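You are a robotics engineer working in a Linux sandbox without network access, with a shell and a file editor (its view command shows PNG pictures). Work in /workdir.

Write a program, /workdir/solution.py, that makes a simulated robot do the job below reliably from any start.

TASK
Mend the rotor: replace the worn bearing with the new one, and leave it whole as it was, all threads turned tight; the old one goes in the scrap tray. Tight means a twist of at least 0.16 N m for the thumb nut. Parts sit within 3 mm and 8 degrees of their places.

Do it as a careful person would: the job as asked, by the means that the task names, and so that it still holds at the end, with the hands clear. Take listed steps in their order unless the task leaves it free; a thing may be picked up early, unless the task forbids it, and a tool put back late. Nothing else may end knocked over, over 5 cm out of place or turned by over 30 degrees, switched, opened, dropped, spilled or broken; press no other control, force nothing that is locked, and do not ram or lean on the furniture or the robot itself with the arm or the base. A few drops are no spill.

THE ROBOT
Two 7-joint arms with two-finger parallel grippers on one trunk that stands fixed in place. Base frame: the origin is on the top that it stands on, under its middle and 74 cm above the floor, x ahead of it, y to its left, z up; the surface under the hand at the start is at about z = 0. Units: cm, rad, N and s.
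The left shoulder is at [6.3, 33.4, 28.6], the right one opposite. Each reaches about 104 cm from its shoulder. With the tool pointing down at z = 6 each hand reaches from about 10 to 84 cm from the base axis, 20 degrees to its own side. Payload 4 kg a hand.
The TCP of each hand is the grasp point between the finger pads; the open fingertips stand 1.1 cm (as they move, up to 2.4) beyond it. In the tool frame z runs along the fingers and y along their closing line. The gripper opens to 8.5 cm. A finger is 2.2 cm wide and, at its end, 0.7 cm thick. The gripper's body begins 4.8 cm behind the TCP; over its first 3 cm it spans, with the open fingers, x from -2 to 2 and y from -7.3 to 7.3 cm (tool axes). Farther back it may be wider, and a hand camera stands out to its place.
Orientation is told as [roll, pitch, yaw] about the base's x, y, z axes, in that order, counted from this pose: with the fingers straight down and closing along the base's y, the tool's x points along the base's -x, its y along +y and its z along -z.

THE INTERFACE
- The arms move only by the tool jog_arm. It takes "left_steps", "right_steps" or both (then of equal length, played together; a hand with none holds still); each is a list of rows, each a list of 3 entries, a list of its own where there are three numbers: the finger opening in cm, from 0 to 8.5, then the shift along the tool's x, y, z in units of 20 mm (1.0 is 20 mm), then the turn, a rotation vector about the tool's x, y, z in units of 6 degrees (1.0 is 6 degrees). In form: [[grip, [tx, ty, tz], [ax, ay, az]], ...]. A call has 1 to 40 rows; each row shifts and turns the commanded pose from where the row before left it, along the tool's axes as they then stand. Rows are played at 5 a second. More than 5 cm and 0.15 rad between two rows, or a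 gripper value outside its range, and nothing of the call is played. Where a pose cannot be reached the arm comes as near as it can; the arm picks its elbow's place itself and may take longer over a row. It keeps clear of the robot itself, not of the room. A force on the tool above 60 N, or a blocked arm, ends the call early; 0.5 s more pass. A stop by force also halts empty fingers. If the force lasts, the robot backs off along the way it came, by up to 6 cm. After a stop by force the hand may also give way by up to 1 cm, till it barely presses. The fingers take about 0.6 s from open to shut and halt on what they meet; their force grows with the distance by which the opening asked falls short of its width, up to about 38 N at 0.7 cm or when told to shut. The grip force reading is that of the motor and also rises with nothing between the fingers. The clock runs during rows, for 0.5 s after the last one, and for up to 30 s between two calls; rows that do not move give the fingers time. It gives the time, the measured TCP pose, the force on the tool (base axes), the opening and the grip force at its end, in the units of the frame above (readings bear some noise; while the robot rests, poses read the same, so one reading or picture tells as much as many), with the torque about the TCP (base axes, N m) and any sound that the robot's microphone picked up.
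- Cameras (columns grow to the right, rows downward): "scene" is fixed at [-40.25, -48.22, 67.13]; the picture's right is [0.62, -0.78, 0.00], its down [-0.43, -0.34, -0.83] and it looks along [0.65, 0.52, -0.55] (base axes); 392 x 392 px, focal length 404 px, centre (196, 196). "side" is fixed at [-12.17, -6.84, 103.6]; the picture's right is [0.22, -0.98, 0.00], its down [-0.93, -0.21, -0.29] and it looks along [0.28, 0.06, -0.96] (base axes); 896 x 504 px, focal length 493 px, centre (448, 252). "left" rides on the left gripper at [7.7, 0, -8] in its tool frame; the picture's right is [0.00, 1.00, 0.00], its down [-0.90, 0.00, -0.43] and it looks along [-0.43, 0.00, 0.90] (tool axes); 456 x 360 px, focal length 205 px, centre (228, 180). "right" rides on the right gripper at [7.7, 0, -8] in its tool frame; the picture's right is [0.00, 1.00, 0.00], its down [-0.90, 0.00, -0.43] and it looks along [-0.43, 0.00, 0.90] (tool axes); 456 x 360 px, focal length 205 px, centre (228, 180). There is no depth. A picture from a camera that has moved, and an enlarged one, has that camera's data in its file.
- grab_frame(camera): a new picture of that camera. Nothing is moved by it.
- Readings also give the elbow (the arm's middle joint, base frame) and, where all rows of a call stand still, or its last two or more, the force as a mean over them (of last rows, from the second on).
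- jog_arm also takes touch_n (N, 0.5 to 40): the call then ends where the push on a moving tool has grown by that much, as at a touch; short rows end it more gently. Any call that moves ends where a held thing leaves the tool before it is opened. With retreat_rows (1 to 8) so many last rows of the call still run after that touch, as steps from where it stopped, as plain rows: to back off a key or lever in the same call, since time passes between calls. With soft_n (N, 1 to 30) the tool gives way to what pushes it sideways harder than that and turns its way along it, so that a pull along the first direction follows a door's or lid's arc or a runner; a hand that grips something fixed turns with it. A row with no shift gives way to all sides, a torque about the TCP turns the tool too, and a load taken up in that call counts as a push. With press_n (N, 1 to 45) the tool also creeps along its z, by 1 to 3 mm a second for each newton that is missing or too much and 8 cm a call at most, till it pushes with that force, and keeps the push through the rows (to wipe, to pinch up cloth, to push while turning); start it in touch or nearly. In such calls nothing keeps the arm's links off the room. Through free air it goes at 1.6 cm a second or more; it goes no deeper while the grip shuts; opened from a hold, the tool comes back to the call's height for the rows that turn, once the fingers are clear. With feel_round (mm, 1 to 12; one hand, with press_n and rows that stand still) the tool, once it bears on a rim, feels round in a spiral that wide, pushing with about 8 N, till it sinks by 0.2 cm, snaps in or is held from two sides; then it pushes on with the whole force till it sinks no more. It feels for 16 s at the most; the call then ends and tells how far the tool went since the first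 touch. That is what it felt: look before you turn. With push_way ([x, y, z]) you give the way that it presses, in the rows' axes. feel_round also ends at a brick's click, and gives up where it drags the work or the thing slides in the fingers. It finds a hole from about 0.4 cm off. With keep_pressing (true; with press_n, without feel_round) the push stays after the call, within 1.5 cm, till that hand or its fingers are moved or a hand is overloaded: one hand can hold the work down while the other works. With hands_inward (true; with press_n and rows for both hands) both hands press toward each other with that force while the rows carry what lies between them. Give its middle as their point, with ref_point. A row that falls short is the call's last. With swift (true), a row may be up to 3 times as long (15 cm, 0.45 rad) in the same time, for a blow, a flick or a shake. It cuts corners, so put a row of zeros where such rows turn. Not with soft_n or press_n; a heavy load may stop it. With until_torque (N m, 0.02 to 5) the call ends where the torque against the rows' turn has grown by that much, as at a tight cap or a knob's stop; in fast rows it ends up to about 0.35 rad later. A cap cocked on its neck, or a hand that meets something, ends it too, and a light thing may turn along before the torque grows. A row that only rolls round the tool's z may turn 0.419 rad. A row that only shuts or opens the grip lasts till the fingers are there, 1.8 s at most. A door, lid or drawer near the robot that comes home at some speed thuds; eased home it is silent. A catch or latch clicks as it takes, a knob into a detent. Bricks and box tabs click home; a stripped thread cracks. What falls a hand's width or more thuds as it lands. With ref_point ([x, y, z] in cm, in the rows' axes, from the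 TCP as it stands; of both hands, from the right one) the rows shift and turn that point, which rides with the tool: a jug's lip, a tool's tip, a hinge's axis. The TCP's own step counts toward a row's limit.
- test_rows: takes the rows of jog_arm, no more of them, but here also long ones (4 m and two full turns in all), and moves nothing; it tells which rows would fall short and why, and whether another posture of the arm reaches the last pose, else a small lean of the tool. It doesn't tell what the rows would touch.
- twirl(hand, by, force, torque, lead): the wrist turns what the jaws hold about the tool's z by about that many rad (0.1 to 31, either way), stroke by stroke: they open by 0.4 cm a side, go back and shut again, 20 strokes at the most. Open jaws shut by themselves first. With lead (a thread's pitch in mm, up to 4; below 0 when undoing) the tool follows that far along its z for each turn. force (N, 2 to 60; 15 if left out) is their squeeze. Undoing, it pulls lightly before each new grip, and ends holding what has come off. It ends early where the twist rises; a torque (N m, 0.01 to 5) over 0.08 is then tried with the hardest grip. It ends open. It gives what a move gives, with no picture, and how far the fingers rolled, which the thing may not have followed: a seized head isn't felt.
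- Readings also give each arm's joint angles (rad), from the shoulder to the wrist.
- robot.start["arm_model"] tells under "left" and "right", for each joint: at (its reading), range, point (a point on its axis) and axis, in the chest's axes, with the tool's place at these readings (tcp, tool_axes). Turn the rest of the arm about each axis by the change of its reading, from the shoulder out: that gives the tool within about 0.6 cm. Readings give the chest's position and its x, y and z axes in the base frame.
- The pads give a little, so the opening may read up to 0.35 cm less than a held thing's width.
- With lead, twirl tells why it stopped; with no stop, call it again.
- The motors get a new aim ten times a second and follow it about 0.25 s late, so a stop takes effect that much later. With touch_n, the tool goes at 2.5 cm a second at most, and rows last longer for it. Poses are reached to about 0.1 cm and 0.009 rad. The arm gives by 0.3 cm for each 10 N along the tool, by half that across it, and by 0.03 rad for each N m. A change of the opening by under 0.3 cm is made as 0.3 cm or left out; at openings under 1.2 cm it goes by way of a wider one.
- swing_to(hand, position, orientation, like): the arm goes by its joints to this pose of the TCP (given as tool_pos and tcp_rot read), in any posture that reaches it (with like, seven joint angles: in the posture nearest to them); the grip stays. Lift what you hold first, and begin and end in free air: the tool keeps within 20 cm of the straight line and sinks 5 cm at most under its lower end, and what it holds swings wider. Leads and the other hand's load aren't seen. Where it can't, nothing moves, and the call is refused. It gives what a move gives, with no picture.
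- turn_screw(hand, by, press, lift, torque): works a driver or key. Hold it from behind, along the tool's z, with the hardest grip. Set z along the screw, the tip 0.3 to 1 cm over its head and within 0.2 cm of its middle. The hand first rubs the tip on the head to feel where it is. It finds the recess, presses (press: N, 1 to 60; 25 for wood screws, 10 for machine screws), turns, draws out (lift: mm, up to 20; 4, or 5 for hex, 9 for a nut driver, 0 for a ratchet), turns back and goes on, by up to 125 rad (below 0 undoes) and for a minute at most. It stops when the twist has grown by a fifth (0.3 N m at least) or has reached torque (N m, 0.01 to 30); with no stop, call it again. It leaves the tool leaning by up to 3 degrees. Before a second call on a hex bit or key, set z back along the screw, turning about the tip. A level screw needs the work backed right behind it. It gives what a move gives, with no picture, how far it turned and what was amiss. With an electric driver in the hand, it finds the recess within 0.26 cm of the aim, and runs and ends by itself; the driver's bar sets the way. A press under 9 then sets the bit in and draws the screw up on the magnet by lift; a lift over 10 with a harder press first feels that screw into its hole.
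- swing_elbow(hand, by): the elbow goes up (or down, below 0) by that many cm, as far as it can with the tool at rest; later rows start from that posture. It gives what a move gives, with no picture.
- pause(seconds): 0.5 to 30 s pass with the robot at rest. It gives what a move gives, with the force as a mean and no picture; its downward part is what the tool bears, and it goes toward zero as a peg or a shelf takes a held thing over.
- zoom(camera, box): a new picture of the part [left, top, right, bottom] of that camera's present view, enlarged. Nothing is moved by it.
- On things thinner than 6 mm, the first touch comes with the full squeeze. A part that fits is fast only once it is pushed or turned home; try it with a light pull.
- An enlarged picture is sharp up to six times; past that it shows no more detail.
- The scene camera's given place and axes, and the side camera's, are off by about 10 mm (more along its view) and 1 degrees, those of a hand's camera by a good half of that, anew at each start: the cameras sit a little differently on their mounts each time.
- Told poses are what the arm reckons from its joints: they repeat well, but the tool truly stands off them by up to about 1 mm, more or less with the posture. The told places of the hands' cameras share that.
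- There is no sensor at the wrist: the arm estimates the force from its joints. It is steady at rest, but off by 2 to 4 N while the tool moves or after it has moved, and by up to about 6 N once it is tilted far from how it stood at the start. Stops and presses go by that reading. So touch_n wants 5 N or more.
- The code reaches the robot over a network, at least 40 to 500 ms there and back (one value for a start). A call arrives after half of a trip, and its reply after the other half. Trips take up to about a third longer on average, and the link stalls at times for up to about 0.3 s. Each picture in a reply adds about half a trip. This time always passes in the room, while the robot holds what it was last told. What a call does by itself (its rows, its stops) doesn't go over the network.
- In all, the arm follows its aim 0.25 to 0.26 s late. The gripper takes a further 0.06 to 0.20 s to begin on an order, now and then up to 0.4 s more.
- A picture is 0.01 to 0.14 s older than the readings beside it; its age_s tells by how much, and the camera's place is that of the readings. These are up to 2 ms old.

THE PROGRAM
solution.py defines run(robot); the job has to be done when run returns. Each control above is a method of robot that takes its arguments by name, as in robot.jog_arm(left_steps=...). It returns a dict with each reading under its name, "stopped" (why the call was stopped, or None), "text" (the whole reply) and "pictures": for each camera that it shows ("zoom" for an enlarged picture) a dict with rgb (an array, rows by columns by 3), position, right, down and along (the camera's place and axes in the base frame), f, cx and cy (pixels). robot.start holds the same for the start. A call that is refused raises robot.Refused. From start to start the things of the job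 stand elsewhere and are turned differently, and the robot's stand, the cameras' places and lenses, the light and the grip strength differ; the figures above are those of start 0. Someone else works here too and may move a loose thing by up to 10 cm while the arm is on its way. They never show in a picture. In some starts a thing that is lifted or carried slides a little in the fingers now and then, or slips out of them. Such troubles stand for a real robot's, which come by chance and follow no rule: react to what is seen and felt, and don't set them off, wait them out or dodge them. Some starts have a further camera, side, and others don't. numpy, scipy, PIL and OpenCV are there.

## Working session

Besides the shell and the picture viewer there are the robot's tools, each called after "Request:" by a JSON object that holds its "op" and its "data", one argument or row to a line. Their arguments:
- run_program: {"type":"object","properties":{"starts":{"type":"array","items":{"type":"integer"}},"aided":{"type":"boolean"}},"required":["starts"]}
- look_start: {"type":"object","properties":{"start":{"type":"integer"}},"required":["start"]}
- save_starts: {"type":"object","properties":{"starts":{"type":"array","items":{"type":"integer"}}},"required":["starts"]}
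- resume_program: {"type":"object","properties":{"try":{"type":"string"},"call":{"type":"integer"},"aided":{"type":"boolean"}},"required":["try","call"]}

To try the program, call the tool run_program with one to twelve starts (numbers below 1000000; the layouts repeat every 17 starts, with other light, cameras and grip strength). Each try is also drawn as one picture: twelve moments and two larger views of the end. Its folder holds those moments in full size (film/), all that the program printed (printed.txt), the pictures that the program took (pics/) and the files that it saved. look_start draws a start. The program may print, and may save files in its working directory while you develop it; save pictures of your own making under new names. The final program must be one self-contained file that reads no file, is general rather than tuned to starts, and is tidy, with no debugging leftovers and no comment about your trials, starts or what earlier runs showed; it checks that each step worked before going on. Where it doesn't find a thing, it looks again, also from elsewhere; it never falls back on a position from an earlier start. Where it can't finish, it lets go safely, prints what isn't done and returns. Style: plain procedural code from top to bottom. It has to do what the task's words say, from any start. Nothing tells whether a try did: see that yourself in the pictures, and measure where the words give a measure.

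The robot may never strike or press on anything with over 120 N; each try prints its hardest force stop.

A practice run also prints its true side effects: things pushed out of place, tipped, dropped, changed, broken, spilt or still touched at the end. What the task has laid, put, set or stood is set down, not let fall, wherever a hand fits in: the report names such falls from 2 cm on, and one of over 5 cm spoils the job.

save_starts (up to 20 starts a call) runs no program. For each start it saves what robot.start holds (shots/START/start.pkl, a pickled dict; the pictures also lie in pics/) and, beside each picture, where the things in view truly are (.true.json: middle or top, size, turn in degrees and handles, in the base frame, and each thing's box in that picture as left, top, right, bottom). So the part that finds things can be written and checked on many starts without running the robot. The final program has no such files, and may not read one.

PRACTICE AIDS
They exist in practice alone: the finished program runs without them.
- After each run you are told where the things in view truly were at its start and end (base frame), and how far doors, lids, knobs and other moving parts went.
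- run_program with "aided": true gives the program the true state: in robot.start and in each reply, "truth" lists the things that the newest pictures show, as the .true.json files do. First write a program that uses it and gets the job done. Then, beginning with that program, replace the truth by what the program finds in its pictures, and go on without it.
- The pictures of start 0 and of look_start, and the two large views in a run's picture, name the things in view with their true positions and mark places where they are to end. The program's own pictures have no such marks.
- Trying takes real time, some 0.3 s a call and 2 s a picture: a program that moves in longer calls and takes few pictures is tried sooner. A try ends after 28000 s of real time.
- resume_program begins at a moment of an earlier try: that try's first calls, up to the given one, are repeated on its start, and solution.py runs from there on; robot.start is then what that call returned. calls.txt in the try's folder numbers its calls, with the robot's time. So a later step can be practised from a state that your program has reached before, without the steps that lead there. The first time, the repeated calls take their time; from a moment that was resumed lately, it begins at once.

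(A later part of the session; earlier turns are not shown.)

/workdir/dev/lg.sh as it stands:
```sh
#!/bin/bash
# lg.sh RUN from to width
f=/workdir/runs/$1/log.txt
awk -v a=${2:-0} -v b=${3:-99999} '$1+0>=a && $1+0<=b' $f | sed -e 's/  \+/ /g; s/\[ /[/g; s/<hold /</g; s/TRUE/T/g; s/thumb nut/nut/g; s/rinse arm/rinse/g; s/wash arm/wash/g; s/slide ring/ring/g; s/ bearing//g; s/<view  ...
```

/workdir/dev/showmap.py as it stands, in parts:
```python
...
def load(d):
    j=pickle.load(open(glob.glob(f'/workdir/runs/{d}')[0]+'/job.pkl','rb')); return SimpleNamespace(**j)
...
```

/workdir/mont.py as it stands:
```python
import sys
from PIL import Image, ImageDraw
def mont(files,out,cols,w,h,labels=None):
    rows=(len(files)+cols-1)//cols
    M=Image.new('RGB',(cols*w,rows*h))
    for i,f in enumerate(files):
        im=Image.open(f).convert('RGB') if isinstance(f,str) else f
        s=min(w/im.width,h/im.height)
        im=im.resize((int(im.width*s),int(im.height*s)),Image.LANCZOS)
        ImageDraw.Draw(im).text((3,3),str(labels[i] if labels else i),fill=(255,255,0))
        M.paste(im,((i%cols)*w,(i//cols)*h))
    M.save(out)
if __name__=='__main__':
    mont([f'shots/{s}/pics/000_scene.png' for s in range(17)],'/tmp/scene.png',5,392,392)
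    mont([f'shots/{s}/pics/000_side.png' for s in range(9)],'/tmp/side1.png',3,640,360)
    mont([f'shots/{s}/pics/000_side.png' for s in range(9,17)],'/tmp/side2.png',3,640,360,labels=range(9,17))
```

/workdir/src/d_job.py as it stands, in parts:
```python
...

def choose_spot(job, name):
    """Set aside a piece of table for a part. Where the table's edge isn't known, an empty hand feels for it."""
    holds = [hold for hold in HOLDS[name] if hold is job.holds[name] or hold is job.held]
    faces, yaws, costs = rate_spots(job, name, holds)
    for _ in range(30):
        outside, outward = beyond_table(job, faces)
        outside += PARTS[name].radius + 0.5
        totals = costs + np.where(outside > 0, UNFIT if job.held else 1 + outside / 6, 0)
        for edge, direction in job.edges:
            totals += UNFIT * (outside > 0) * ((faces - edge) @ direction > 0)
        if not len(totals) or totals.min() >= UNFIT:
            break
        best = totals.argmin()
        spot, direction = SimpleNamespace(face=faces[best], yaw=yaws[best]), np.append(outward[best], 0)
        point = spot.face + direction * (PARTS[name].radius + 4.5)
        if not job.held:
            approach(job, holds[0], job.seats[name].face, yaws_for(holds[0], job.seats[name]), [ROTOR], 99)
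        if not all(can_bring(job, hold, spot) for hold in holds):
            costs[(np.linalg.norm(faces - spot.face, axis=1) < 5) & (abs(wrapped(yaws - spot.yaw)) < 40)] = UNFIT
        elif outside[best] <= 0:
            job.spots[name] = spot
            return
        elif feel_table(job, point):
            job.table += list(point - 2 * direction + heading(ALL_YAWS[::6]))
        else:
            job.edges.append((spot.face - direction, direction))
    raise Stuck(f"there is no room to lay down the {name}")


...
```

```bash
cd /workdir; ls shots/3 shots/3/pics shots/20/pics shots/37/pics; cat shots/3/pics/000_scene.true.json | head -c 3000; cat dev/ld.py; cat dev/mock.py
```

```text
shots/20/pics:
000_left.json
000_left.png
000_left.true.json
000_right.json
000_right.png
000_right.true.json
000_scene.json
000_scene.png
000_scene.true.json
000_side.json
000_side.png
000_side.true.json

shots/3:
pics
start.pkl

shots/3/pics:
000_left.json
000_left.png
000_left.true.json
000_right.json
000_right.png
000_right.true.json
000_scene.json
000_scene.png
000_scene.true.json
000_side.json
000_side.png
000_side.true.json

shots/37/pics:
000_left.json
000_left.png
000_left.true.json
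000_right.json
000_right.png
000_right.true.json
000_scene.json
000_scene.png
000_scene.true.json
000_side.json
000_side.png
000_side.true.json
{"time_s": 0.0, "things": [{"name": "new bearing", "centre": [33.1, -32.7, 0.6], "size": [4.2, 4.2, 1.2], "yaw": -63.0, "tilt": 0, "foot_top_z": [0.0, 1.2], "box": [131, 218, 150, 237]}, {"name": "wash arm", "centre": [10.5, -24.9, 6.0], "size": [31.6, 4.8, 2.6], "yaw": -45.0, "tilt": 0, "foot_top_z": [4.7, 7.3], "box": [180, 184, 318, 254]}, {"name": "spacer", "centre": [10.5, -24.9, 8.3], "size": [2.7, 2.7, 2.0], "yaw": -45.0, "tilt": 0, "foot_top_z": [7.3, 9.3]}, {"name": "slide ring", "centre": [10.5, -24.9, 9.7], "size": [4.0, 4.0, 0.8], "yaw": -45.0, "tilt": 0, "foot_top_z": [9.3, 10.1], "box": [240, 214, 259, 222]}, {"name": "rinse arm", "centre": [10.5, -24.9, 11.3], "size": [27.0, 3.4, 2.5], "yaw": -20.0, "tilt": 0, "foot_top_z": [10.1, 12.6], "box": [185, 207, 315, 220]}, {"name": "thumb nut", "centre": [10.5, -24.9, 13.1], "size": [3.4, 3.4, 1.7], "yaw": -45.0, "tilt": 0, "foot_top_z": [12.2, 13.9], "box": [242, 198, 260, 216]}, {"name": "worn bearing", "centre": [10.5, -24.9, 4.1], "size": [4.2, 4.2, 1.2], "yaw": -45.0, "tilt": 0, "foot_top_z": [3.5, 4.7]}, {"name": "scrap tray", "top": [16.9, -10.1, 0.4], "size": [11.4, 8.4], "yaw": 177.0}, {"name": "leaflet", "centre": [43.7, -6.2, 13.3], "size": [42.0, 19.3, 26.5], "yaw": -51.0, "tilt": 0, "foot_top_z": [0.0, 26.5], "box": [0, 269, 242, 392]}, {"name": "lid", "centre": [74.5, -31.6, 10.6], "size": [11.8, 11.8, 1.0], "yaw": -39.0, "tilt": 0, "foot_top_z": [10.2, 11.1]}]}import pickle, json, glob, re, sys
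import numpy as np
from PIL import Image
sys.path.insert(0,'/workdir')
for n in ('a_head','b_see','c_plan','d_job'): exec(open(f'/workdir/src/{n}.py').read())
np.set_printoptions(precision=2,suppress=True,linewidth=200)
def ldjob(run):
    d=pickle.load(open(f'/workdir/runs/{run}/job.pkl','rb')); return SimpleNamespace(**d)
def ldview(job,run,num):
    f=glob.glob(f'/workdir/runs/{run}/pics/{num:03d}_*.png')[0] if isinstance(num,int) else num
    p=json.load(open(f[:-4]+'.json')); p['rgb']=np.array(Image.open(f).convert('RGB'))
    cam=f[:-4].split('_')[-1]
    return make_view(job,p,job.hand if cam=='zoom' else cam)
"""Runs the program against a fake robot (no physics) with the pictures of an earlier run, to catch Python errors."""
import sys, pickle, glob, os; sys.path.insert(0,'/workdir'); os.chdir('/tmp')
import numpy as np
from types import SimpleNamespace
from scipy.spatial.transform import Rotation
import solution as m
run=sys.argv[1]; n=int(run.split('start')[1])%17
old=SimpleNamespace(**pickle.load(open(glob.glob(f'/workdir/runs/{run}')[0]+'/job.pkl','rb')))
st=pickle.load(open(f'/workdir/shots/{n}/start.pkl','rb'))
class R:
    class Refused(Exception): pass
    def __init__(s):
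        s.start=st; s.r={k:v for k,v in st.items()}; s.r['stopped']=None; s.r['text']=''; s.r['clock']=0; s.turn=0; s.w=8.5
    def pose(s,h): return np.array(s.r[h+'_tool_pos'],float), Rotation.from_euler('xyz',s.r[h+'_tcp_rot']).as_matrix()@m.attitude(180)
    def put(s,h,p,A):
        j=m._S.job; s.r=dict(s.r); s.r[h+'_tool_pos']=p.tolist(); s.r[h+'_tcp_rot']=Rotation.from_matrix(A@m.attitude(180).T).as_euler('xyz').tolist()
        f=m.azimuth(p-m.HAND_LENGTH*A[:,2]-j.bases[h]); q=list(s.r[h+'_joint angles']); q[6]=np.radians(m.wrapped(m.yaw_and_tilt(A)[0]-f))*j.senses[h]
        s.r[h+'_joint angles']=q; s.r[h+'_elbow']=(j.bases[h]+[0,0,60]).tolist()
    def jog_arm(s,left_steps=None,right_steps=None,**k):
        h='left' if left_steps else 'right'; p,A=s.pose(h); j=m._S.job; s.r=dict(s.r,stopped=None)
        rows=left_steps or right_steps; assert len(rows)<=40
        for g,t,a in rows:
            assert np.linalg.norm(t)*2<=5 and 0<=g<=8.5
            assert np.radians(np.linalg.norm(a)*6)<=(0.15 if np.hypot(*a[:2])>1e-3 else 0.419),a
            p=p+A@np.array(t)*2; A=A@Rotation.from_rotvec(np.radians(np.array(a)*6)).as_matrix()
        if k.get('touch_n')==5: p[2]+=0.6; s.r['stopped']='touch'
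        s.put(h,p,A); s.r[h+'_width']=g if g else s.w; s.r['clock']+=0.5+0.2*len(rows)
        s.r[h+'_moment']=[0,0,0.3 if g==0 else 0]; s.r[h+'_grasp_force']=30
        return s.r
    def test_rows(s,**k): return {'text':'every row is in reach'}
    def swing_to(s,hand,position,orientation,like):
        s.put(hand,np.array(position),Rotation.from_euler('xyz',orientation).as_matrix()@m.attitude(180)); return s.r
    def grab_frame(s,camera): return {'pictures':st['pictures'],'text':''}
    def zoom(s,camera,box): return {'pictures':{'zoom':st['pictures'][camera]},'text':''}
rob=R()
_g=m.grip
def grip(job,hold): rob.w=hold.width; return _g(job,hold)
m.grip=grip
m.find_face=lambda job,view,name,guess,search: guess
m.arm_yaw=lambda job,views,name,face,guess=None,span=0: old.seats[name].yaw if guess is None else guess
m.tray_outline=lambda job,view,guess: old.places[m.TRAY]
def sight(job,s,search): s.append(0); job.spindle=old.spindle
m.sight_nut=sight
_u=m.update_map
def um(job):
    t=m.supposing(job,overviews=old.overviews,mount_fault=old.mount_fault); _u(t); job.big_room,job.bare_room=t.big_room,t.bare_room; job.mount_fault=old.mount_fault; m._dump(t)
m.update_map=um
_b=m.best_spots
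m.best_spots=lambda job,views,name: [m.at_height(old.truth[name].get('centre',old.truth[name].get('top')),1.2)] if name!=m.NUT else [old.spindle]
cnt=[0]
def free(job): cnt[0]+=1; return cnt[0]==10
m.nut_is_free=free
m.run(rob)
m._dump(m._S.job)
```

```bash
cd /workdir; python3 - <<'E'
from PIL import Image
ims=[Image.open(f'shots/3/pics/000_{c}.png').convert('RGB') for c in ('side','scene','left','right')]
W=Image.new('RGB',(896+456,504+392))
W.paste(ims[0],(0,0)); W.paste(ims[1],(0,504)); W.paste(ims[2],(896,0)); W.paste(ims[3],(896,400))
W.save('/tmp/a.png')
E
for c in side scene left right; do cat shots/3/pics/000_$c.json | tr -d '\n '; echo; done; python3 -c "
import json,glob
for f in sorted(glob.glob('shots/3/pics/*.true.json')):
    print(f); 
    for t in json.load(open(f))['things']: print('  ',t['name'],t.get('centre',t.get('top')),t['size'],t['yaw'])
"; ls runs/015_start3/pics | head -50
```

```text
{"position":[27.73,-91.72,74.68],"right":[0.9727,0.2323,0.0],"down":[0.1521,-0.6369,-0.7558],"along":[-0.1755,0.7351,-0.6549],"f":692.4,"cx":448.0,"cy":252.0,"age_s":0.019}
{"position":[30.97,1.75,102.89],"right":[-0.9313,0.3642,0.0],"down":[0.3399,0.869,-0.3595],"along":[-0.1309,-0.3348,-0.9331],"f":461.3,"cx":196.0,"cy":196.0,"age_s":0.041}
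{"position":[46.58,-2.66,40.95],"right":[-0.0009,1.0,-0.0007],"down":[0.9025,0.0011,0.4307],"along":[0.4307,-0.0002,-0.9025],"f":204.6,"cx":228.0,"cy":180.0,"age_s":0.025}
{"position":[30.5,-49.71,45.05],"right":[-0.0002,1.0,-0.0],"down":[0.9026,0.0002,0.4305],"along":[0.4305,0.0001,-0.9026],"f":204.6,"cx":228.0,"cy":180.0,"age_s":0.047}
shots/3/pics/000_left.true.json
   new bearing [33.1, -32.7, 0.6] [4.2, 4.2, 1.2] -63.0
   wash arm [10.5, -24.9, 6.0] [31.6, 4.8, 2.6] -45.0
   spacer [10.5, -24.9, 8.3] [2.7, 2.7, 2.0] -45.0
   slide ring [10.5, -24.9, 9.7] [4.0, 4.0, 0.8] -45.0
   rinse arm [10.5, -24.9, 11.3] [27.0, 3.4, 2.5] -20.0
   thumb nut [10.5, -24.9, 13.1] [3.4, 3.4, 1.7] -45.0
   worn bearing [10.5, -24.9, 4.1] [4.2, 4.2, 1.2] -45.0
   scrap tray [16.9, -10.1, 0.4] [11.4, 8.4] 177.0
   leaflet [43.7, -6.2, 13.3] [42.0, 19.3, 26.5] -51.0
   lid [74.5, -31.6, 10.6] [11.8, 11.8, 1.0] -39.0
shots/3/pics/000_right.true.json
   new bearing [33.1, -32.7, 0.6] [4.2, 4.2, 1.2] -63.0
   wash arm [10.5, -24.9, 6.0] [31.6, 4.8, 2.6] -45.0
   spacer [10.5, -24.9, 8.3] [2.7, 2.7, 2.0] -45.0
   slide ring [10.5, -24.9, 9.7] [4.0, 4.0, 0.8] -45.0
   rinse arm [10.5, -24.9, 11.3] [27.0, 3.4, 2.5] -20.0
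   thumb nut [10.5, -24.9, 13.1] [3.4, 3.4, 1.7] -45.0
   worn bearing [10.5, -24.9, 4.1] [4.2, 4.2, 1.2] -45.0
   scrap tray [16.9, -10.1, 0.4] [11.4, 8.4] 177.0
   leaflet [43.7, -6.2, 13.3] [42.0, 19.3, 26.5] -51.0
   lid [74.5, -31.6, 10.6] [11.8, 11.8, 1.0] -39.0
shots/3/pics/000_scene.true.json
   new bearing [33.1, -32.7, 0.6] [4.2, 4.2, 1.2] -63.0
   wash arm [10.5, -24.9, 6.0] [31.6, 4.8, 2.6] -45.0
   spacer [10.5, -24.9, 8.3] [2.7, 2.7, 2.0] -45.0
   slide ring [10.5, -24.9, 9.7] [4.0, 4.0, 0.8] -45.0
   rinse arm [10.5, -24.9, 11.3] [27.0, 3.4, 2.5] -20.0
   thumb nut [10.5, -24.9, 13.1] [3.4, 3.4, 1.7] -45.0
   worn bearing [10.5, -24.9, 4.1] [4.2, 4.2, 1.2] -45.0
   scrap tray [16.9, -10.1, 0.4] [11.4, 8.4] 177.0
   leaflet [43.7, -6.2, 13.3] [42.0, 19.3, 26.5] -51.0
   lid [74.5, -31.6, 10.6] [11.8, 11.8, 1.0] -39.0
shots/3/pics/000_side.true.json
   new bearing [33.1, -32.7, 0.6] [4.2, 4.2, 1.2] -63.0
   wash arm [10.5, -24.9, 6.0] [31.6, 4.8, 2.6] -45.0
   spacer [10.5, -24.9, 8.3] [2.7, 2.7, 2.0] -45.0
   slide ring [10.5, -24.9, 9.7] [4.0, 4.0, 0.8] -45.0
   rinse arm [10.5, -24.9, 11.3] [27.0, 3.4, 2.5] -20.0
   thumb nut [10.5, -24.9, 13.1] [3.4, 3.4, 1.7] -45.0
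   worn bearing [10.5, -24.9, 4.1] [4.2, 4.2, 1.2] -45.0
   scrap tray [16.9, -10.1, 0.4] [11.4, 8.4] 177.0
   leaflet [43.7, -6.2, 13.3] [42.0, 19.3, 26.5] -51.0
   lid [74.5, -31.6, 10.6] [11.8, 11.8, 1.0] -39.0
000_left.json
000_left.png
000_right.json
000_right.png
000_scene.json
000_scene.png
000_side.json
000_side.png
011_left.json
011_left.png
012_zoom.json
012_zoom.png
018_left.json
018_left.png
019_zoom.json
019_zoom.png
026_left.json
026_left.png
027_zoom.json
027_zoom.png
033_zoom.json
033_zoom.png
043_zoom.json
043_zoom.png
049_zoom.json
049_zoom.png
056_left.json
056_left.png
063_left.json
063_left.png
310_left.json
310_left.png
373_left.json
373_left.png
404_left.json
404_left.png
418_left.json
418_left.png
423_zoom.json
423_zoom.png
433_zoom.json
433_zoom.png
447_zoom.json
447_zoom.png
448_left.json
448_left.png
459_zoom.json
459_zoom.png
470_zoom.json
470_zoom.png
```

View /tmp/a.png

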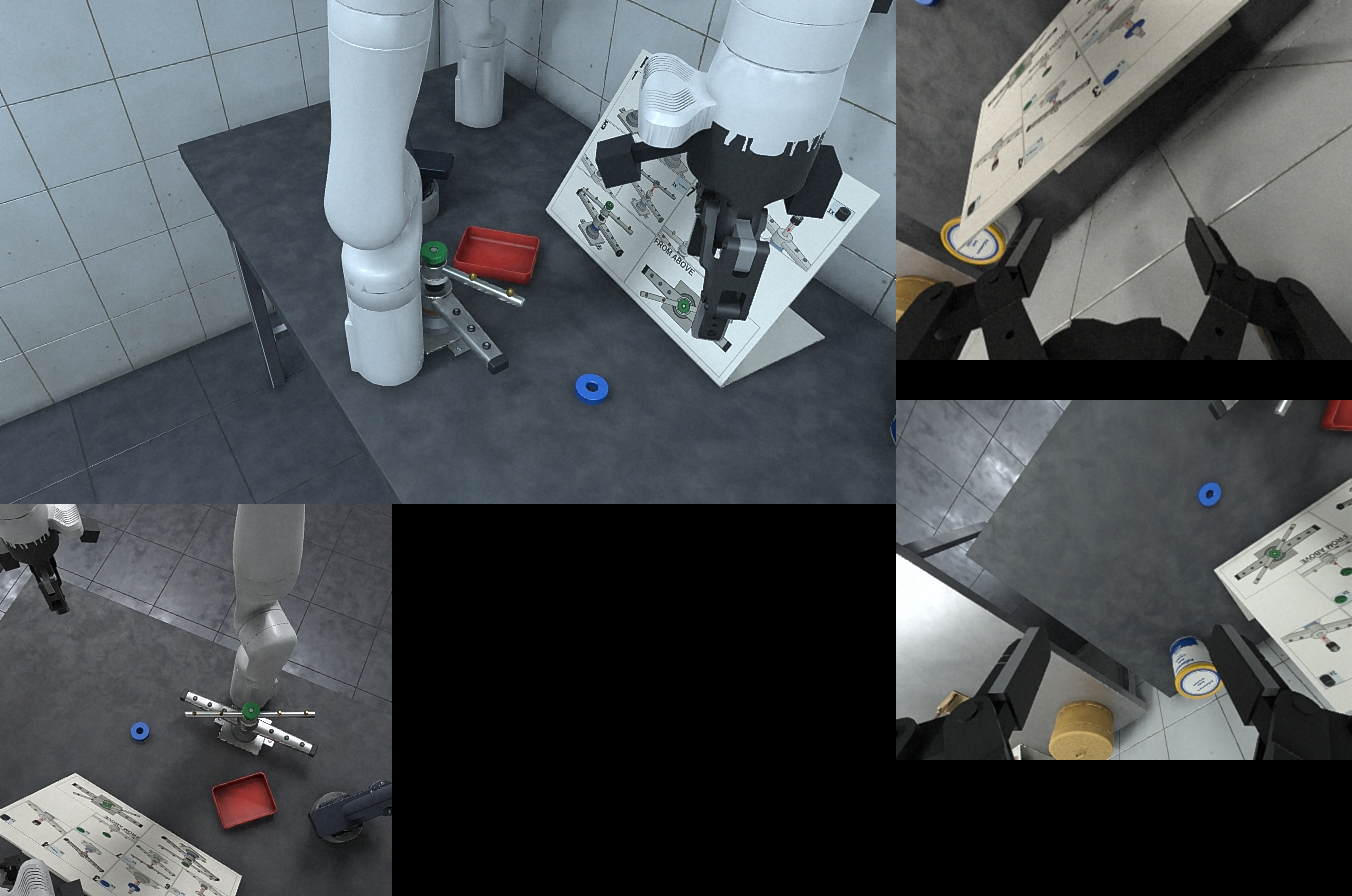

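```bash
cd /workdir; cat dev/showmap.py; python3 dev/showmap.py 015_start3 015_start10 015_start2 015_start12 015_start16 015_start8; for r in runs/015*; do echo == $r; grep "choose_spot" $r/log.txt | cut -c14-100 | sed 's/choose_spot//; s/-> None//; s/<place//' | tr -s ' ' | tr '\n' ';'; echo; done
```

```text
import sys,pickle,glob; sys.path.insert(0,'/workdir')
from main import *
from mont import mont
from PIL import Image
def load(d):
    j=pickle.load(open(glob.glob(f'/workdir/runs/{d}')[0]+'/job.pkl','rb')); return SimpleNamespace(**j)
def draw(job):
    if len(sys.argv)<99: update_map(job)
    grid=level_grid(job.spindle,MAP_HALF,0.2)
    ims=np.array([sample(job,v,v.rgb,grid) for v in job.overviews[:3]]); 
    im=np.nan_to_num(np.nanmedian(np.where(ims.sum(-1,keepdims=True)>0,ims,np.nan),0)).clip(0,255)*1.3
    im=im.clip(0,255).astype(np.uint8).copy()
    bare=map_value(job,job.bare_room,grid)>0; big=map_value(job,job.big_room,grid)<0
    im[bare,1]=np.minimum(im[bare,1].astype(int)+40,255); im[big,0]=np.minimum(im[big,0].astype(int)+80,255)
    px=lambda p:(int((p[0]-job.spindle[0]+MAP_HALF)/0.2),int((p[1]-job.spindle[1]+MAP_HALF)/0.2))
    for a,b,r,f,t in obstacles(job,[]):
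        cv2.line(im,px(a),px(b),(0,200,255),1)
        for e in (a,b): cv2.circle(im,px(e),int(r/0.2),(0,200,255),1)
    if len(job.table)>3:
        h=cv2.convexHull(np.array([px(p) for p in job.table])); cv2.polylines(im,[h],True,(255,255,0),1)
    t=job.truth.get('leaflet')
    if t: cv2.circle(im,px(t['centre']),4,(255,0,255),-1)
    return Image.fromarray(im[::-1])
if __name__=='__main__':
    import warnings; warnings.simplefilter('ignore')
    mont([draw(load(d)) for d in sys.argv[1:]],'/tmp/a.png',3,600,600,labels=sys.argv[1:])
== runs/015_start10
 (wash arm) [23.72 12.94 2.6 ] 135.0>; (rinse arm) [ 23.72 -11.06 2. ] 210.0>; (thumb nut) [-2.28 10.94 1.7 ] 0.0>; (slide ring) [23.72 -5.06 0.8 ] 0.0>; (spacer) [-2.28 16.94 2. ] 0.0>;
== runs/015_start11
 (wash arm) [15.76 9.05 2.6 ] 315.0>; (rinse arm) [ 21.76 -18.95 2. ] 270.0>; (thumb nut) [ 1.76 -16.95 1.7 ] 0.0>; (slide ring) [23.76 11.05 0.8 ] 0.0>; (spacer) [ -0.24 -10.95 2. ] 0.0>;
== runs/015_start12
 (wash arm) [19.46 25.81 2.6 ] 105.0>; (rinse arm) [-8.54 19.81 2. ] 255.0>; (thumb nut) [11.46 7.81 1.7 ] 0.0>; (slide ring) [15.46 13.81 0.8 ] 0.0>; (spacer) [27.46 19.81 2. ] 0.0>; (new bearing) [11.46 -8.19 1.2 ] 0.0>;
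== runs/015_start13
 (wash arm) [23.88 -0.12 2.6 ] 105.0>; (rinse arm) [ 29.88 -24.12 2. ] 240.0>; (thumb nut) [ 1.88 -16.12 1.7 ] 0.0>; (slide ring) [29.88 9.88 0.8 ] 0.0>; (spacer) [ 13.88 -20.12 2. ] 0.0>;
== runs/015_start14
 (wash arm) [19.81 5.09 2.6 ] 300.0>; (rinse arm) [ 25.81 -20.91 2. ] 45.0>; (thumb nut) [ 1.81 -18.91 1.7 ] 0.0>; (slide ring) [27.81 5.09 0.8 ] 0.0>; (spacer) [ 23.81 -12.91 2. ] 0.0>;
== runs/015_start15
 (wash arm) [ 11.87 -14.93 2.6 ] 15.0>; (rinse arm) [23.87 7.07 2. ] 300.0>; (thumb nut) [21.87 -4.93 1.7 ] 0.0>; (slide ring) [27.87 15.07 0.8 ] 0.0>; (spacer) [ -0.13 -10.93 2. ] 0.0>;
== runs/015_start16
 (wash arm) [22.22 12.96 2.6 ] 105.0>; (rinse arm) [ 20.22 -17.04 2. ] 240.0>; (thumb nut) [20.22 -1.04 1.7 ] 0.0>; (slide ring) [ -7.78 -27.04 0.8 ] 0.0>; (spacer) [ -5.78 -21.04 2. ] 0.0>;
== runs/015_start2
 (wash arm) [ 1.75 17.05 2.6 ] 150.0>; (rinse arm) [23.75 -6.95 2. ] 255.0>; (thumb nut) [21.75 9.05 1.7 ] 0.0>; (slide ring) [ 29.75 -12.95 0.8 ] 0.0>; (spacer) [-2.25 11.05 2. ] 0.0>;
== runs/015_start20
 (wash arm) [ 4.36 13.08 2.6 ] 150.0>; (rinse arm) [ 26.36 -28.92 2. ] 90.0>; (thumb nut) [ 20.36 -20.92 1.7 ] 0.0>; (slide ring) [-13.64 -8.92 0.8 ] 0.0>; (spacer) [-13.64 -18.92 2. ] 0.0>;
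== runs/015_start3
 (wash arm) [ 4.48 13.08 2.6 ] 150.0>; (rinse arm) [ 26.48 -28.92 2. ] 90.0>; (thumb nut) [ 20.48 -20.92 1.7 ] 0.0>; (slide ring) [18.48 15.08 0.8 ] 0.0>; (spacer) [ 34.48 -24.92 2. ] 0.0>; (wash arm) [22.48 9.08 2.6 ] 45.0>;
== runs/015_start4
 (wash arm) [13.75 9. 2.6 ] 135.0>; (rinse arm) [ 23.75 -17. 2. ] 60.0>; (thumb nut) [23.75 11. 1.7 ] 0.0>; (slide ring) [21.75 -9. 0.8 ] 0.0>; (spacer) [29.75 5. 2. ] 0.0>;
== runs/015_start8
 (wash arm) [17.82 4.96 2.6 ] 315.0>; (rinse arm) [ 29.82 -17.04 2. ] 60.0>; (thumb nut) [ 21.82 -11.04 1.7 ] 0.0>; (slide ring) [ 1.82 -17.04 0.8 ] 0.0>; (spacer) [ -0.18 -11.04 2. ] 0.0>;
```

View /tmp/a.png

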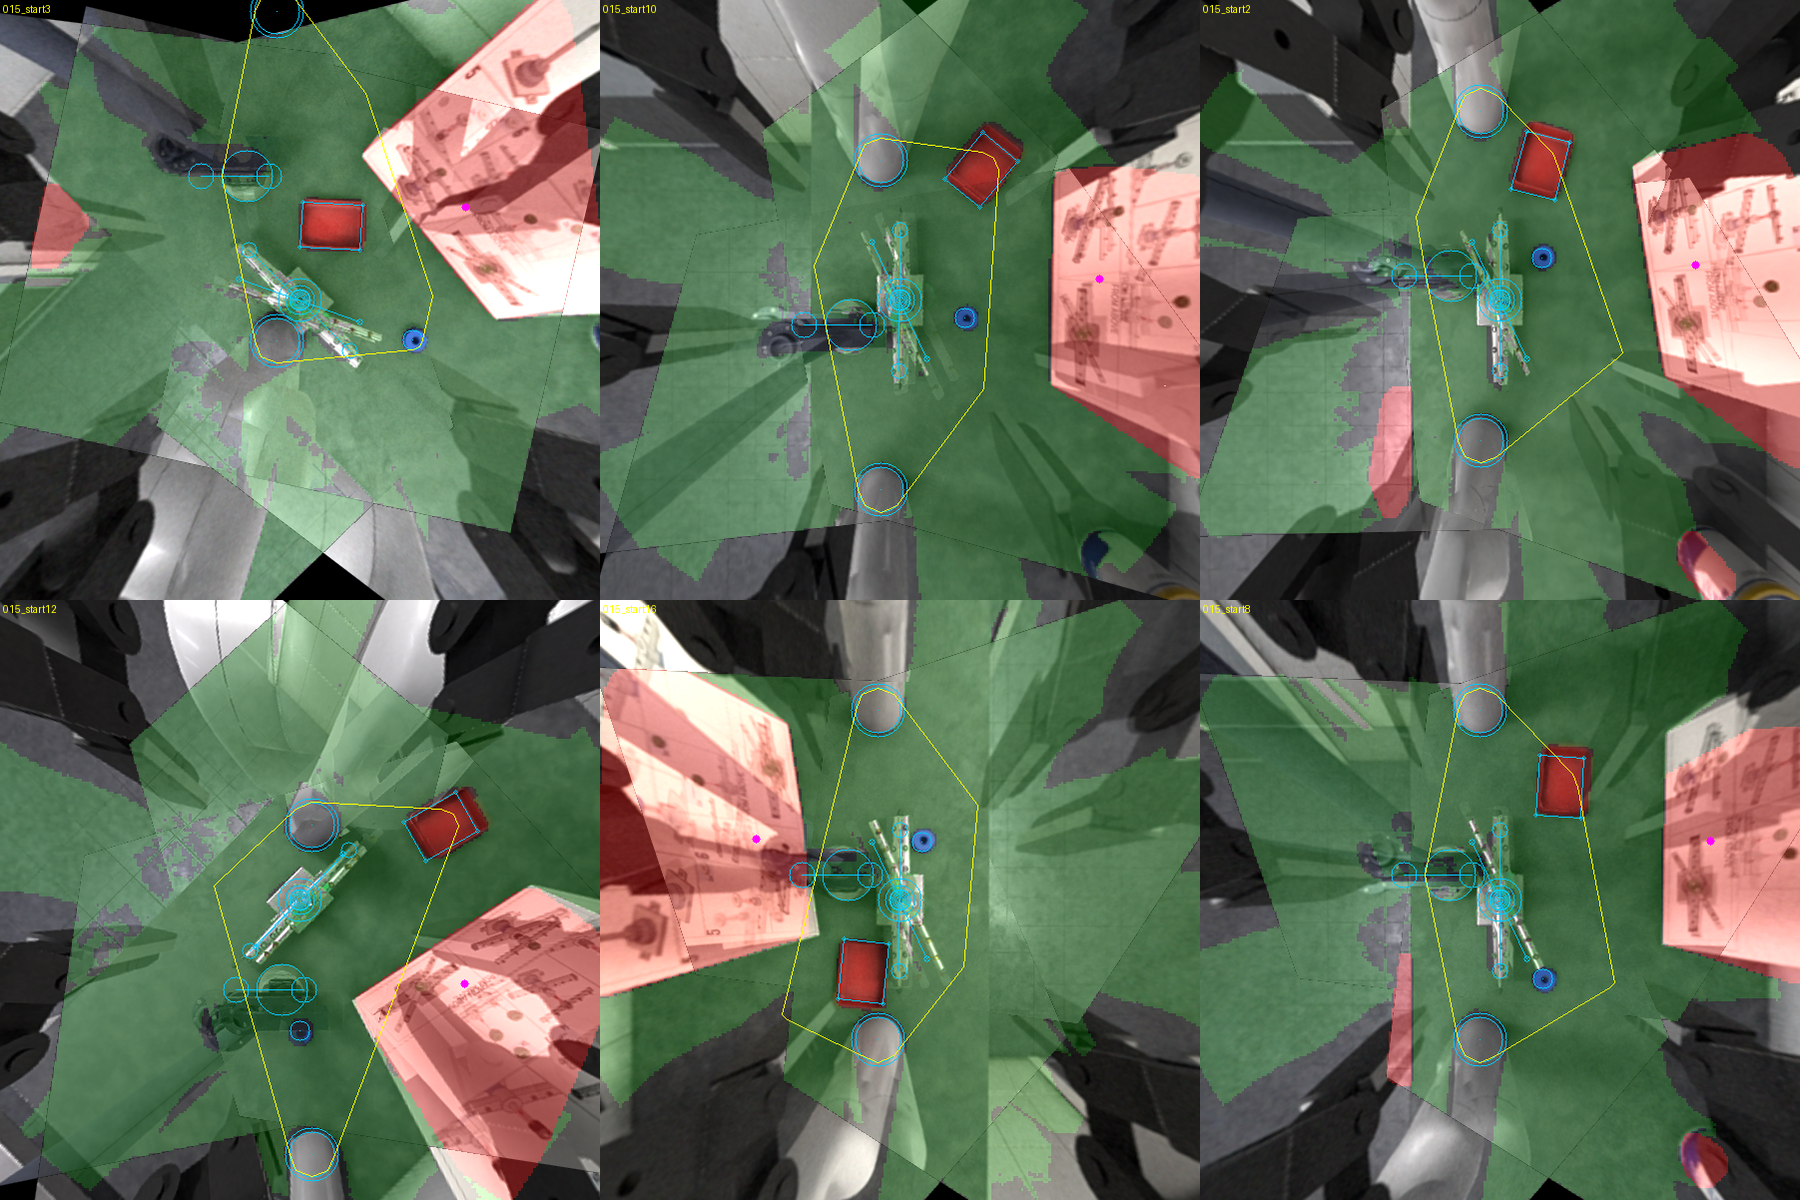

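```bash
cd /workdir; grep -n "carry(wash" runs/015_start20/log.txt; dev/lg.sh 015_start20 470 700 260 | head -60; dev/lg.sh 015_start3 505 640 220
```

```text
244: 528.9 #318  carry(wash arm, lay_aside)
 472.1 #281 lower(3.01) -> 0.04 p=[26.07 -28.39 3.05] F=[1. -0.6 0.9] M=[0.08 0.19 0.21] w=3.36 g=38.9 T [26.4, -28.9, 1.3] yaw 90.0
 473.2 #282 let_go() Mz=0.4 rinse: T [26.4, -28.9, 1.3] yaw 90.0
 475.3 #283 end lay_aside -> True 
 475.3 #283 carry(ring, lay_aside)
 475.3 #283 take(ring)
 475.3 #283 pick(ring)
 475.3 #284 approach(<ring t-40 a0 s0>, [10.36 -24.92 10.1 ], all, [rotor]) -> 255.00 q=[1.51 0.59 0.37 1.59 -0.37 0.48 0.22]
 475.3 #284 choose_hold(ring, <place [10.36 -24.92 10.1 ] 0.0>, [rotor]) -> <ring t-40 a0 s0> 
 479.5 #287 elbow [18.6, 17.19, 65.5] -> [16.7, 16.82, 65.9] dp [-0. -0.02 -0.03] dt 1.9 [0.93 0.51 -0.53 1.94 -0.46 0.15 0.94] [1.02 0.48 -0.41 1.95 -0.88 0.17 1.33] []
 480.6 #288 approach(<ring t-40 a0 s0>, [10.36 -24.92 10.1 ], all, [rotor], 3.20) -> 255.00 q=[0.87 0.64 -0.64 2. -0.89 -0.03 1.43]
 485.4 #291 grip(<ring t-40 a0 s0>) -> True p=[10.65 -24.16 11.91] F=[1.2 0.5 1.2] M=[-0.25 -0.02 0.06] w=3.99 g=38.3 T [10.5, -24.9, 9.7] yaw -45.0
 487.6 #292 end pick -> True 
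 487.6 #292 lay_aside()
 491.7 #295 elbow [20.31, 16.1, 64.42] -> [15.09, 15.21, 65.59] dp [-0.03 -0.03 0.04] dt 1.8 [0.9 0.56 -0.6 1.89 -0.62 0.62 1.71] [1.13 0.5 -0.27 1.89 -0.85 0.74 1.91] []
 495.1 #297 elbow [12.7, 9.59, 62.91] -> [9.49, 9.6, 63.39] dp [-0.04 -0.01 0.02] dt 1.4 [1.31 0.62 -0.38 1.68 -0.53 1.07 2.07] [1.44 0.6 -0.18 1.68 -0.64 1.14 2.15] []
 496.6 #298 approach(<ring t-40 a0 s0>, [-13.64 -8.92 0.8 ], all, [ring], 3.30) -> 165.00 q=[1.42 0.86 -0.21 1.76 -0.7 0.86 2.38]
 500.8 #300 lower(2.55) -> 0.02 p=[-12.87 -9.22 2.57] F=[1. -0.9 -0.1] M=[-0.29 -0.11 0.05] w=3.99 g=38.6 T [-13.7, -8.9, 0.4] yaw -135.0
 501.9 #301 let_go() Mz=0.05 ring: T [-13.7, -8.9, 0.4] yaw -135.0
 504.1 #302 end lay_aside -> True 
 504.1 #302 carry(spacer, lay_aside)
 504.1 #302 take(spacer)
 504.1 #302 pick(spacer)
 504.1 #303 approach(<spacer t-40 a0 s0>, [10.36 -24.92 9.3 ], all, [rotor]) -> 225.00 q=[1.44 0.6 -0.18 1.68 -0.64 1.14 2.15]
 504.1 #303 choose_hold(spacer, <place [10.36 -24.92 9.3 ] 0.0>, [rotor]) -> <spacer t-40 a0 s0> 
 510.7 #307 approach(<spacer t-40 a0 s0>, [10.36 -24.92 9.3 ], all, [rotor], 3.20) -> 225.00 q=[1.14 0.69 -0.02 1.74 -1.05 0.74 2.02]
 515.3 #310 grip(<spacer t-40 a0 s0>) -> True p=[10.96 -24.29 10.48] F=[-0.4 0.3 1.3] M=[-0.44 -0.38 0.18] w=2.67 g=38.2 T [10.4, -24.9, 8.3] yaw -45.0
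 517.4 #311 end pick -> True 
 517.4 #311 lay_aside()
 521.5 #314 approach(<spacer t-40 a0 s0>, [-13.64 -18.92 2], all, [spacer], 3.30) -> 210.00 q=[1.2 0.88 -0.6 1.95 -1.26 0.16 2.32]
 525.6 #316 lower(3.13) -> 0.06 p=[-12.84 -18.52 3.19] F=[0.2 -0.9 0.1] M=[-0.28 -0.12 0.08] w=2.64 g=38.8 T [-13.5, -18.8, 1.0] yaw -72.0 tilt 1
 526.8 #317 let_go() Mz=0.08 spacer: T [-13.5, -18.8, 1.0] yaw -72.0
 528.9 #318 end lay_aside -> True 
 528.9 #318 carry(wash, lay_aside)
 528.9 #318 take(wash)
 528.9 #318 pick(wash)
 528.9 #319 approach(<wash t-15 a3.6 s0>, [10.36 -24.92 7.3 ], [-45.5], [rotor]) -> -45.50 q=[1.41 0.51 -0.28 1.88 -0.92 0.55 1.74]
 528.9 #319 choose_hold(wash, <place [10.36 -24.92 7.3 ] -45.5>, [rotor]) -> <wash t-15 a3.6 s0> 
 537.0 #323 elbow [-6.2, 11.1, 62.41] -> [1.21, 11.2, 64.29] dp [-0.03 0.02 0.03] dt 2.2 [2.11 0.63 0.75 1.55 -0.31 0.92 -0.55] [1.81 0.56 0.26 1.52 0.07 0.9 -0.85] []
 538.1 #324 !! jog_arm ['left hand out of reach, approached as far as the arm can: row 2 (row 2: the arm would meet the other arm; short by 4.3 cm and 0.0 rad)']
 538.1 #324 approach(<wash t-15 a3.6 s0>, [10.36 -24.92 7.3 ], [-45.5], [rotor], 3.20) q=[1.81 0.61 0.25 1.58 0.07 0.79 -0.86]
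 538.1 #324 end pick -> False 
 538.1 #324 pick(wash)
 539.3 #326 approach(<wash t-15 a3.6 s0>, [10.36 -24.92 7.3 ], [-45.5], [rotor]) -> -45.50 q=[1.81 0.55 0.25 1.53 0.07 0.9 -0.85]
 539.3 #326 choose_hold(wash, <place [10.36 -24.92 7.3 ] -45.5>, [rotor]) -> <wash t-15 a3.6 s0> 
 542.7 #329 approach(<wash t-15 a3.6 s0>, [10.36 -24.92 7.3 ], [-45.5], [rotor], 3.20) -> -45.50 q=[1.79 0.67 0.23 1.64 0.08 0.66 -0.89]
 542.7 #330 arm_yaw([<view left>], wash, [10.36 -24.92 7.3 ], -45.50, 12) -> -45.00 T [10.5, -24.9, 6.0] yaw -45.0
 547.2 #333 grip(<wash t-15 a3.6 s0>) -> True p=[7.5 -22.13 7.58] F=[1.7 -1.1 0.6] M=[0.08 0.39 0.21] w=3.36 g=38.6 T [10.5, -24.9, 6.0] yaw -45.0
 548.8 #334 !! jog_arm ['left hand out of reach, approached as far as the arm can: row 4 (row 4: the arm would meet the other arm; short by 0.6 cm and 0.0 rad)']
 553.8 #336 lower(7.69) -> -0.06 p=[7.58 -22.12 7.63] F=[0.1 0.1 -1.8] M=[0.01 0.14 0.27] w=3.36 g=39.2 T [10.5, -24.9, 6.0] yaw -45.0
 555.1 #337 let_go() Mz=0.31 spacer: T [-13.5, -18.8, 1.0] yaw -72.0
 555.1 #337 end pick -> False 
 555.1 #337 locate(wash, [[10.36 -24.92 7.3 ]], -45.50)
 556.5 #338 !! jog_arm ['left hand out of reach, approached as far as the arm can: row 3 (row 3: the arm would meet the other arm; short by 1.0 cm and 0.0 rad)']
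 557.5 #339 !! jog_arm ['left hand out of reach, approached as far as the arm can: row 1 (row 1: the arm would meet the other arm; short by 1.5 cm and 0.0 rad)']
 559.2 #342 !! jog_arm ['left hand out of reach, approached as far as the arm can: row 1 (row 1: the arm would meet the other arm; short by 1.5 cm and 0.0 rad)']
 560.2 #343 !! jog_arm ['left hand out of reach, approached as far as the arm can: row 1 (row 1: the arm would meet the other arm; short by 1.5 cm and 0.0 rad)']
 561.2 #344 !! jog_arm ['left hand out of reach, approached as far as the arm can: row 1 (row 1: the arm would meet the other arm; short by 1.5 cm and 0.0 rad)']
 562.2 #345 !! jog_arm ['left hand out of reach, approached as far as the arm can: row 1 (row 1: the arm would meet the other arm; short by 1.5 cm and 0.0 rad)']
 563.1 #346 !! jog_arm ['left hand out of reach, approached as far as the arm can: row 1 (row 1: the arm would meet the other arm; short by 1.5 cm and 0.0 rad)']
 564.1 #347 !! jog_arm ['left hand out of reach, approached as far as the arm can: row 1 (row 1: the arm would meet the other arm; short by 1.5 cm and 0.0 rad)']
 506.0 #318 approach(<spacer t-40 a0 s0>, [34.48 -24.92 2], all, [spacer], 3.30) -> 330.00 q=[1.47 0.85 0.18 1.72 -1.81 -0.39 1.07]
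 509.9 #320 lower(3.13) -> 0.05 p=[33.81 -24.51 3.18] F=[-0.6 0.4 -1.3] M=[0.08 -0.23 -0.21] w=2.68 g=33.6 T [34.5, -24.9, 1.0] yaw 31.0
 511.0 #321 let_go() Mz=-0.19 spacer: T [34.5, -24.9, 1.0] yaw 30.0
 512.8 #322 end lay_aside -> True 
 512.8 #322 carry(wash, lay_aside)
 512.8 #322 take(wash)
 512.8 #322 pick(wash)
 512.8 #323 approach(<wash t-15 a3.6 s0>, [10.48 -24.92 7.3 ], [-45.], [rotor]) -> -45.00 q=[1.32 0.62 -0.05 1.64 -2.13 -0.63 1.54]
 512.8 #323 choose_hold(wash, <place [10.48 -24.92 7.3 ] -45.0>, [rotor]) -> <wash t-15 a3.6 s0> 
 517.5 #326 elbow [10.79, 10.28, 63.7] -> [8.21, 10.69, 64.2] dp [0.03 0.06 0] dt 1.3 [1.39 0.59 -0.43 1.51 -2.6 -0.98 1.92] [1.5 0.56 -0.24 1.52 -2.72 -0.95 2.01] ['hardest press of base, trunk or arm so far: 65 N']
 518.5 #327 approach(<wash t-15 a3.6 s0>, [10.48 -24.92 7.3 ], [-45.], [rotor], 3.20) -> -45.00 q=[1.54 0.68 -0.18 1.62 -2.66 -0.73 1.92]
 518.5 #328 arm_yaw([<view left>], wash, [10.48 -24.92 7.3 ], -45.00, 12) -> -44.50 T [10.5, -24.9, 6.0] yaw -45.0
 523.7 #331 grip(<wash t-15 a3.6 s0>) -> True p=[7.56 -22.18 7.67] F=[-0.6 0.2 -1.3] M=[-0.04 -0.25 -0.01] w=3.36 g=33.3 T [10.4, -24.9, 6.0] yaw -45.0
 526.1 #332 end pick -> True 
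 526.1 #332 lay_aside()
 526.1 #333 test: (row 6: joint 6, 7 at its end (1 is at the shoulder); short by 1.8 cm and 0.175 rad; another posture of the ar
 526.1 #333 approach(<wash t-15 a3.6 s0>, [4.48 13.08 2.6 ], [150.], [wash], 3.30) q=[1.49 0.57 -0.25 1.5 -2.73 -0.96 2]
 526.1 #334 approach(<wash t-15 a3.6 s0>, [22.48 9.08 2.6 ], [45.], [wash]) -> 45.00 q=[1.49 0.57 -0.25 1.5 -2.73 -0.96 2]
 526.1 #334 choose_spot(wash) <place [22.48 9.08 2.6 ] 45.0>
 533.1 #338 approach(<wash t-15 a3.6 s0>, [22.48 9.08 2.6 ], [45.], [wash], 3.30) -> 45.00 q=[1.37 0.52 0.05 2.22 -2.77 -0.57 0.71]
 537.0 #340 lower(2.99) -> -0.04 p=[19.59 6.3 2.95] F=[1.2 -0.3 -3.4] M=[0.05 0.12 -0.15] w=3.36 g=33.7 T [22.4, 9.2, 1.3] yaw 45.0
 538.0 #341 let_go() Mz=-0.2 wash: T [22.4, 9.2, 1.3] yaw 45.0
 540.2 #342 end lay_aside -> True 
 540.2 #342 carry(worn, scrap)
 540.2 #342 take(worn)
 540.2 #342 pick(worn)
 540.2 #343 approach(<worn t-40 a0 s0>, [10.48 -24.92 4.7 ], all, [rotor]) -> 255.00 q=[1.24 0.23 -0.1 2.05 -2.86 -1.03 0.85]
 540.2 #343 choose_hold(worn, <place [10.48 -24.92 4.7 ] 0.0>, [rotor]) -> <worn t-40 a0 s0> 
 550.5 #348 elbow [19.7, 17.2, 65.11] -> [17.9, 17.0, 65.72] dp [0.03 0. 0.04] dt 1.8 [0.89 0.53 -0.59 1.94 -0.27 0.13 0.76] [0.96 0.5 -0.49 1.95 -0.65 0.15 1.12] ['hardest press of base, trunk or arm so far: 65 N']
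 551.8 #349 approach(<worn t-40 a0 s0>, [10.48 -24.92 4.7 ], all, [rotor], 3.20) -> 255.00 q=[0.82 0.82 -0.73 2.02 -0.63 -0.21 1.28]
 556.0 #352 grip(<worn t-40 a0 s0>) -> True p=[10.77 -24.15 5.98] F=[-0.8 1.6 -1.9] M=[-0.2 0.14 0.11] w=4.2 g=33.3 T [10.5, -24.9, 4.1] yaw -42.0
 559.4 #353 end pick -> True 
 559.4 #353 scrap()
 559.4 #353 locate(scrap tray, [[16.87 -9.96 2.6 ]])
 564.6 #357 tray_outline([16.87 -9.96 2.6 ]) -> <place [16.87 -9.96 2.6 ] 177.0> T [16.9, -10.1, 1.3] yaw 177.0
 564.6 #358 approach(<worn t-40 a0 s0>, [16.87 -9.96 1.6 ], all, []) -> 315.00 q=[1.97 0.05 -0.16 2.35 -2.14 -0.85 1.07]
 564.6 #358 choose_hold(worn, <place [16.87 -9.96 1.6 ] 0.0>, []) -> <worn t-40 a0 s0> 
 568.5 #361 approach(<worn t-40 a0 s0>, [16.87 -9.96 1.6 ], all, [], 3.30) -> 315.00 q=[1.51 0.7 -0.25 2.39 -1.06 -0.8 0.2 ]
 572.6 #363 lower(2.93) -> -0.05 p=[16.38 -9.47 2.88] F=[-2.4 1.2 -2.9] M=[-0.07 -0.58 -0.08] w=4.2 g=33.6 T [16.9, -10.0, 1.0] yaw 18.0
 573.6 #364 let_go() Mz=-0.08 worn: T [16.9, -10.0, 1.0] yaw 18.0
 575.7 #365 locate(scrap tray, [[16.94 -10.03 1.55]])
 580.2 #368 elbow [17.2, 20.98, 67.31] -> [11.99, 20.51, 68.31] dp [0.05 0.03 0.07] dt 2.0 [0.86 0.41 -0.7 1.67 -2.86 -1.16 2.29] [1.17 0.34 -0.26 1.68 -3.05 -1.13 2.48] ['hardest press of base, trunk or arm so far: 65 N
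 581.0 #370 tray_outline([16.94 -10.03 1.55]) -> <place [16.94 -10.03 2.6 ] 177.0> T [16.9, -10.1, 1.3] yaw 177.0
 581.0 #370 find_face(worn, [16.94 -10.03 1.6 ], 5) -> [16.97 -10.11 1.6 ] T [16.9, -10.0, 1.0] yaw 18.0
 581.0 #370 end scrap -> True 
 581.0 #370 carry(new, mount)
 581.0 #370 take(new)
 581.0 #370 pick(new)
 581.0 #371 approach(<new t-40 a0 s0>, [33.17 -32.77 1.2 ], all, [new]) -> 315.00 q=[1.17 0.34 -0.26 1.68 -3.05 -1.13 2.48]
 581.0 #371 choose_hold(new, <place [33.17 -32.77 1.2 ] 0.0>, [new]) -> <new t-40 a0 s0> 
 586.9 #374 approach(<new t-40 a0 s0>, [33.17 -32.77 1.2 ], all, [new], 3.20) -> 315.00 q=[1.55 0.94 0.37 1.58 -2.22 -0.12 1.62]
 586.9 #375 find_face(new, [33.17 -32.77 1.2 ], 1.50) -> [33.14 -32.76 1.2 ] T [33.1, -32.7, 0.6] yaw -63.0
 592.0 #378 grip(<new t-40 a0 s0>) -> True p=[32.61 -32.16 2.56] F=[-1.3 1.6 -2.6] M=[-0.16 -0.45 -0.17] w=4.08 g=34.2 T [33.2, -32.7, 0.6] yaw -62.0
 594.0 #379 end pick -> True 
 594.0 #379 mount()
 594.0 #380 approach(<new t-40 a0 s0>, [10.48 -24.92 4.7 ], all, [rotor]) -> 255.00 q=[1.33 0.69 0. 1.49 -2.35 -0.47 1.98]
 594.0 #380 choose_hold(new, <place [10.48 -24.92 4.7 ] 0.0>, [rotor]) -> <new t-40 a0 s0> 
 596.9 #382 REFUSED swing_to it found no way there; nothing moved
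 597.8 #383 approach(<new t-40 a0 s0>, [10.48 -24.92 4.7 ], all, [rotor], 99) -> 255.00 q=[0.68 0.65 -0.94 1.94 -2.12 -0.22 2.69]
 597.8 #384 find_face(new, [10.58 -24.88 18.29], 1.00) -> [10.56 -24.91 18.29] T [10.5, -24.9, 17.7] yaw -122.0 tilt 1
 599.4 #385 centre_over_spindle(all) -> True p=[10.66 -24.09 17.22] F=[-1.6 0.9 -1.2] M=[-0.1 -0.08 0.15] w=4.08 g=33.4 T [10.4, -24.9, 15.3] yaw -122.0 tilt 1
 599.4 #385 slide_on([10.48 -24.92 4.7 ], 0.60)
 606.5 #387 lower(6.03) -> 0.02 p=[10.69 -24.07 6.05] F=[-1.6 0.8 1] M=[0. -0.08 0.2 ] w=4.08 g=33.7 T [10.4, -24.8, 4.1] yaw -122.0
 606.5 #387 end slide_on -> True 
 607.5 #388 let_go() Mz=0.19 new: T [10.4, -24.8, 4.1] yaw -122.0
 609.6 #389 end mount -> True 
 609.6 #389 carry(wash, mount)
 609.6 #389 take(wash)
 609.6 #389 pick(wash)
 609.6 #390 approach(<wash t-15 a3.6 s0>, [22.38 9.09 2.56], [45.04], [wash]) -> 45.04 q=[1.26 0.45 -0.07 1.96 -1.24 0.32 1.65]
 609.6 #390 choose_hold(wash, <place [22.38 9.09 2.56] 45.0>, [wash]) -> <wash t-15 a3.6 s0> 
 619.6 #394 elbow [-7.1, 26.61, 68.1] -> [4.3, 25.28, 69.9] dp [0.03 -0.02 -0.04] dt 3.7 [2.75 0.34 1.22 2.2 -2.97 -0.7 1.72] [1.85 0.19 0.08 2.18 -2.55 -0.83 1.23] ['hardest press of base, trunk or arm so far: 65 N']
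 623.1 #396 approach(<wash t-15 a3.6 s0>, [22.38 9.09 2.56], [45.04], [wash], 3.20) -> 45.04 q=[1.43 0.53 0.13 2.22 -2.84 -0.56 0.78]
 623.1 #397 find_face(wash, [22.38 9.09 2.6 ], 1.50) -> [22.36 9.02 2.6 ] T [22.4, 9.2, 1.3] yaw 45.0
 623.1 #398 arm_yaw([<view left>], wash, [22.36 9.02 2.6 ], 45.04, 12) -> 45.04 T [22.4, 9.2, 1.3] yaw 45.0
 628.4 #401 grip(<wash t-15 a3.6 s0>) -> True p=[19.6 6.27 3.01] F=[0.2 -1.2 -2.4] M=[0.19 -0.2 -0.11] w=3.36 g=34.2 T [22.4, 9.2, 1.3] yaw 45.0
 630.5 #402 end pick -> True 
 630.5 #402 mount()
 630.5 #403 approach(<wash t-15 a3.6 s0>, [10.48 -24.92 7.3 ], [-45.], [rotor]) -> -45.00 q=[1.22 0.22 -0.13 2.05 -2.85 -1.03 0.83]
 630.5 #403 choose_hold(wash, <place [10.48 -24.92 7.3 ] -45.0>, [rotor]) -> <wash t-15 a3.6 s0> 
 637.1 #407 elbow [12.41, 9.71, 63.1] -> [8.69, 10.41, 63.99] dp [-0.07 0. 0.03] dt 1.5 [1.33 0.62 -0.53 1.5 -2.52 -1.02 1.86] [1.48 0.57 -0.28 1.51 -2.7 -0.96 1.99] ['hardest press of base, trunk or arm so far: 65 N']
 637.9 #408 approach(<wash t-15 a3.6 s0>, [10.48 -24.92 7.3 ], [-45.], [rotor], 99) -> -45.00 q=[1.47 0.58 -0.29 1.51 -2.7 -0.96 1.99]
 637.9 #409 find_face(wash, [10.42 -24.93 19.11], 1.00) -> [10.39 -24.96 19.11] T [10.4, -24.9, 17.7] yaw -45.0 tilt 1
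 639.4 #410 centre_over_spindle([-45.]) -> True p=[7.75 -22.12 17.64] F=[-0.6 0.6 -4.5] M=[-0.11 -0.06 0.03] w=3.36 g=34.1 T [10.6, -24.9, 15.9] yaw -45.0 tilt 1
 639.4 #410 slide_on([10.48 -24.92 7.3 ], 0.60)
```

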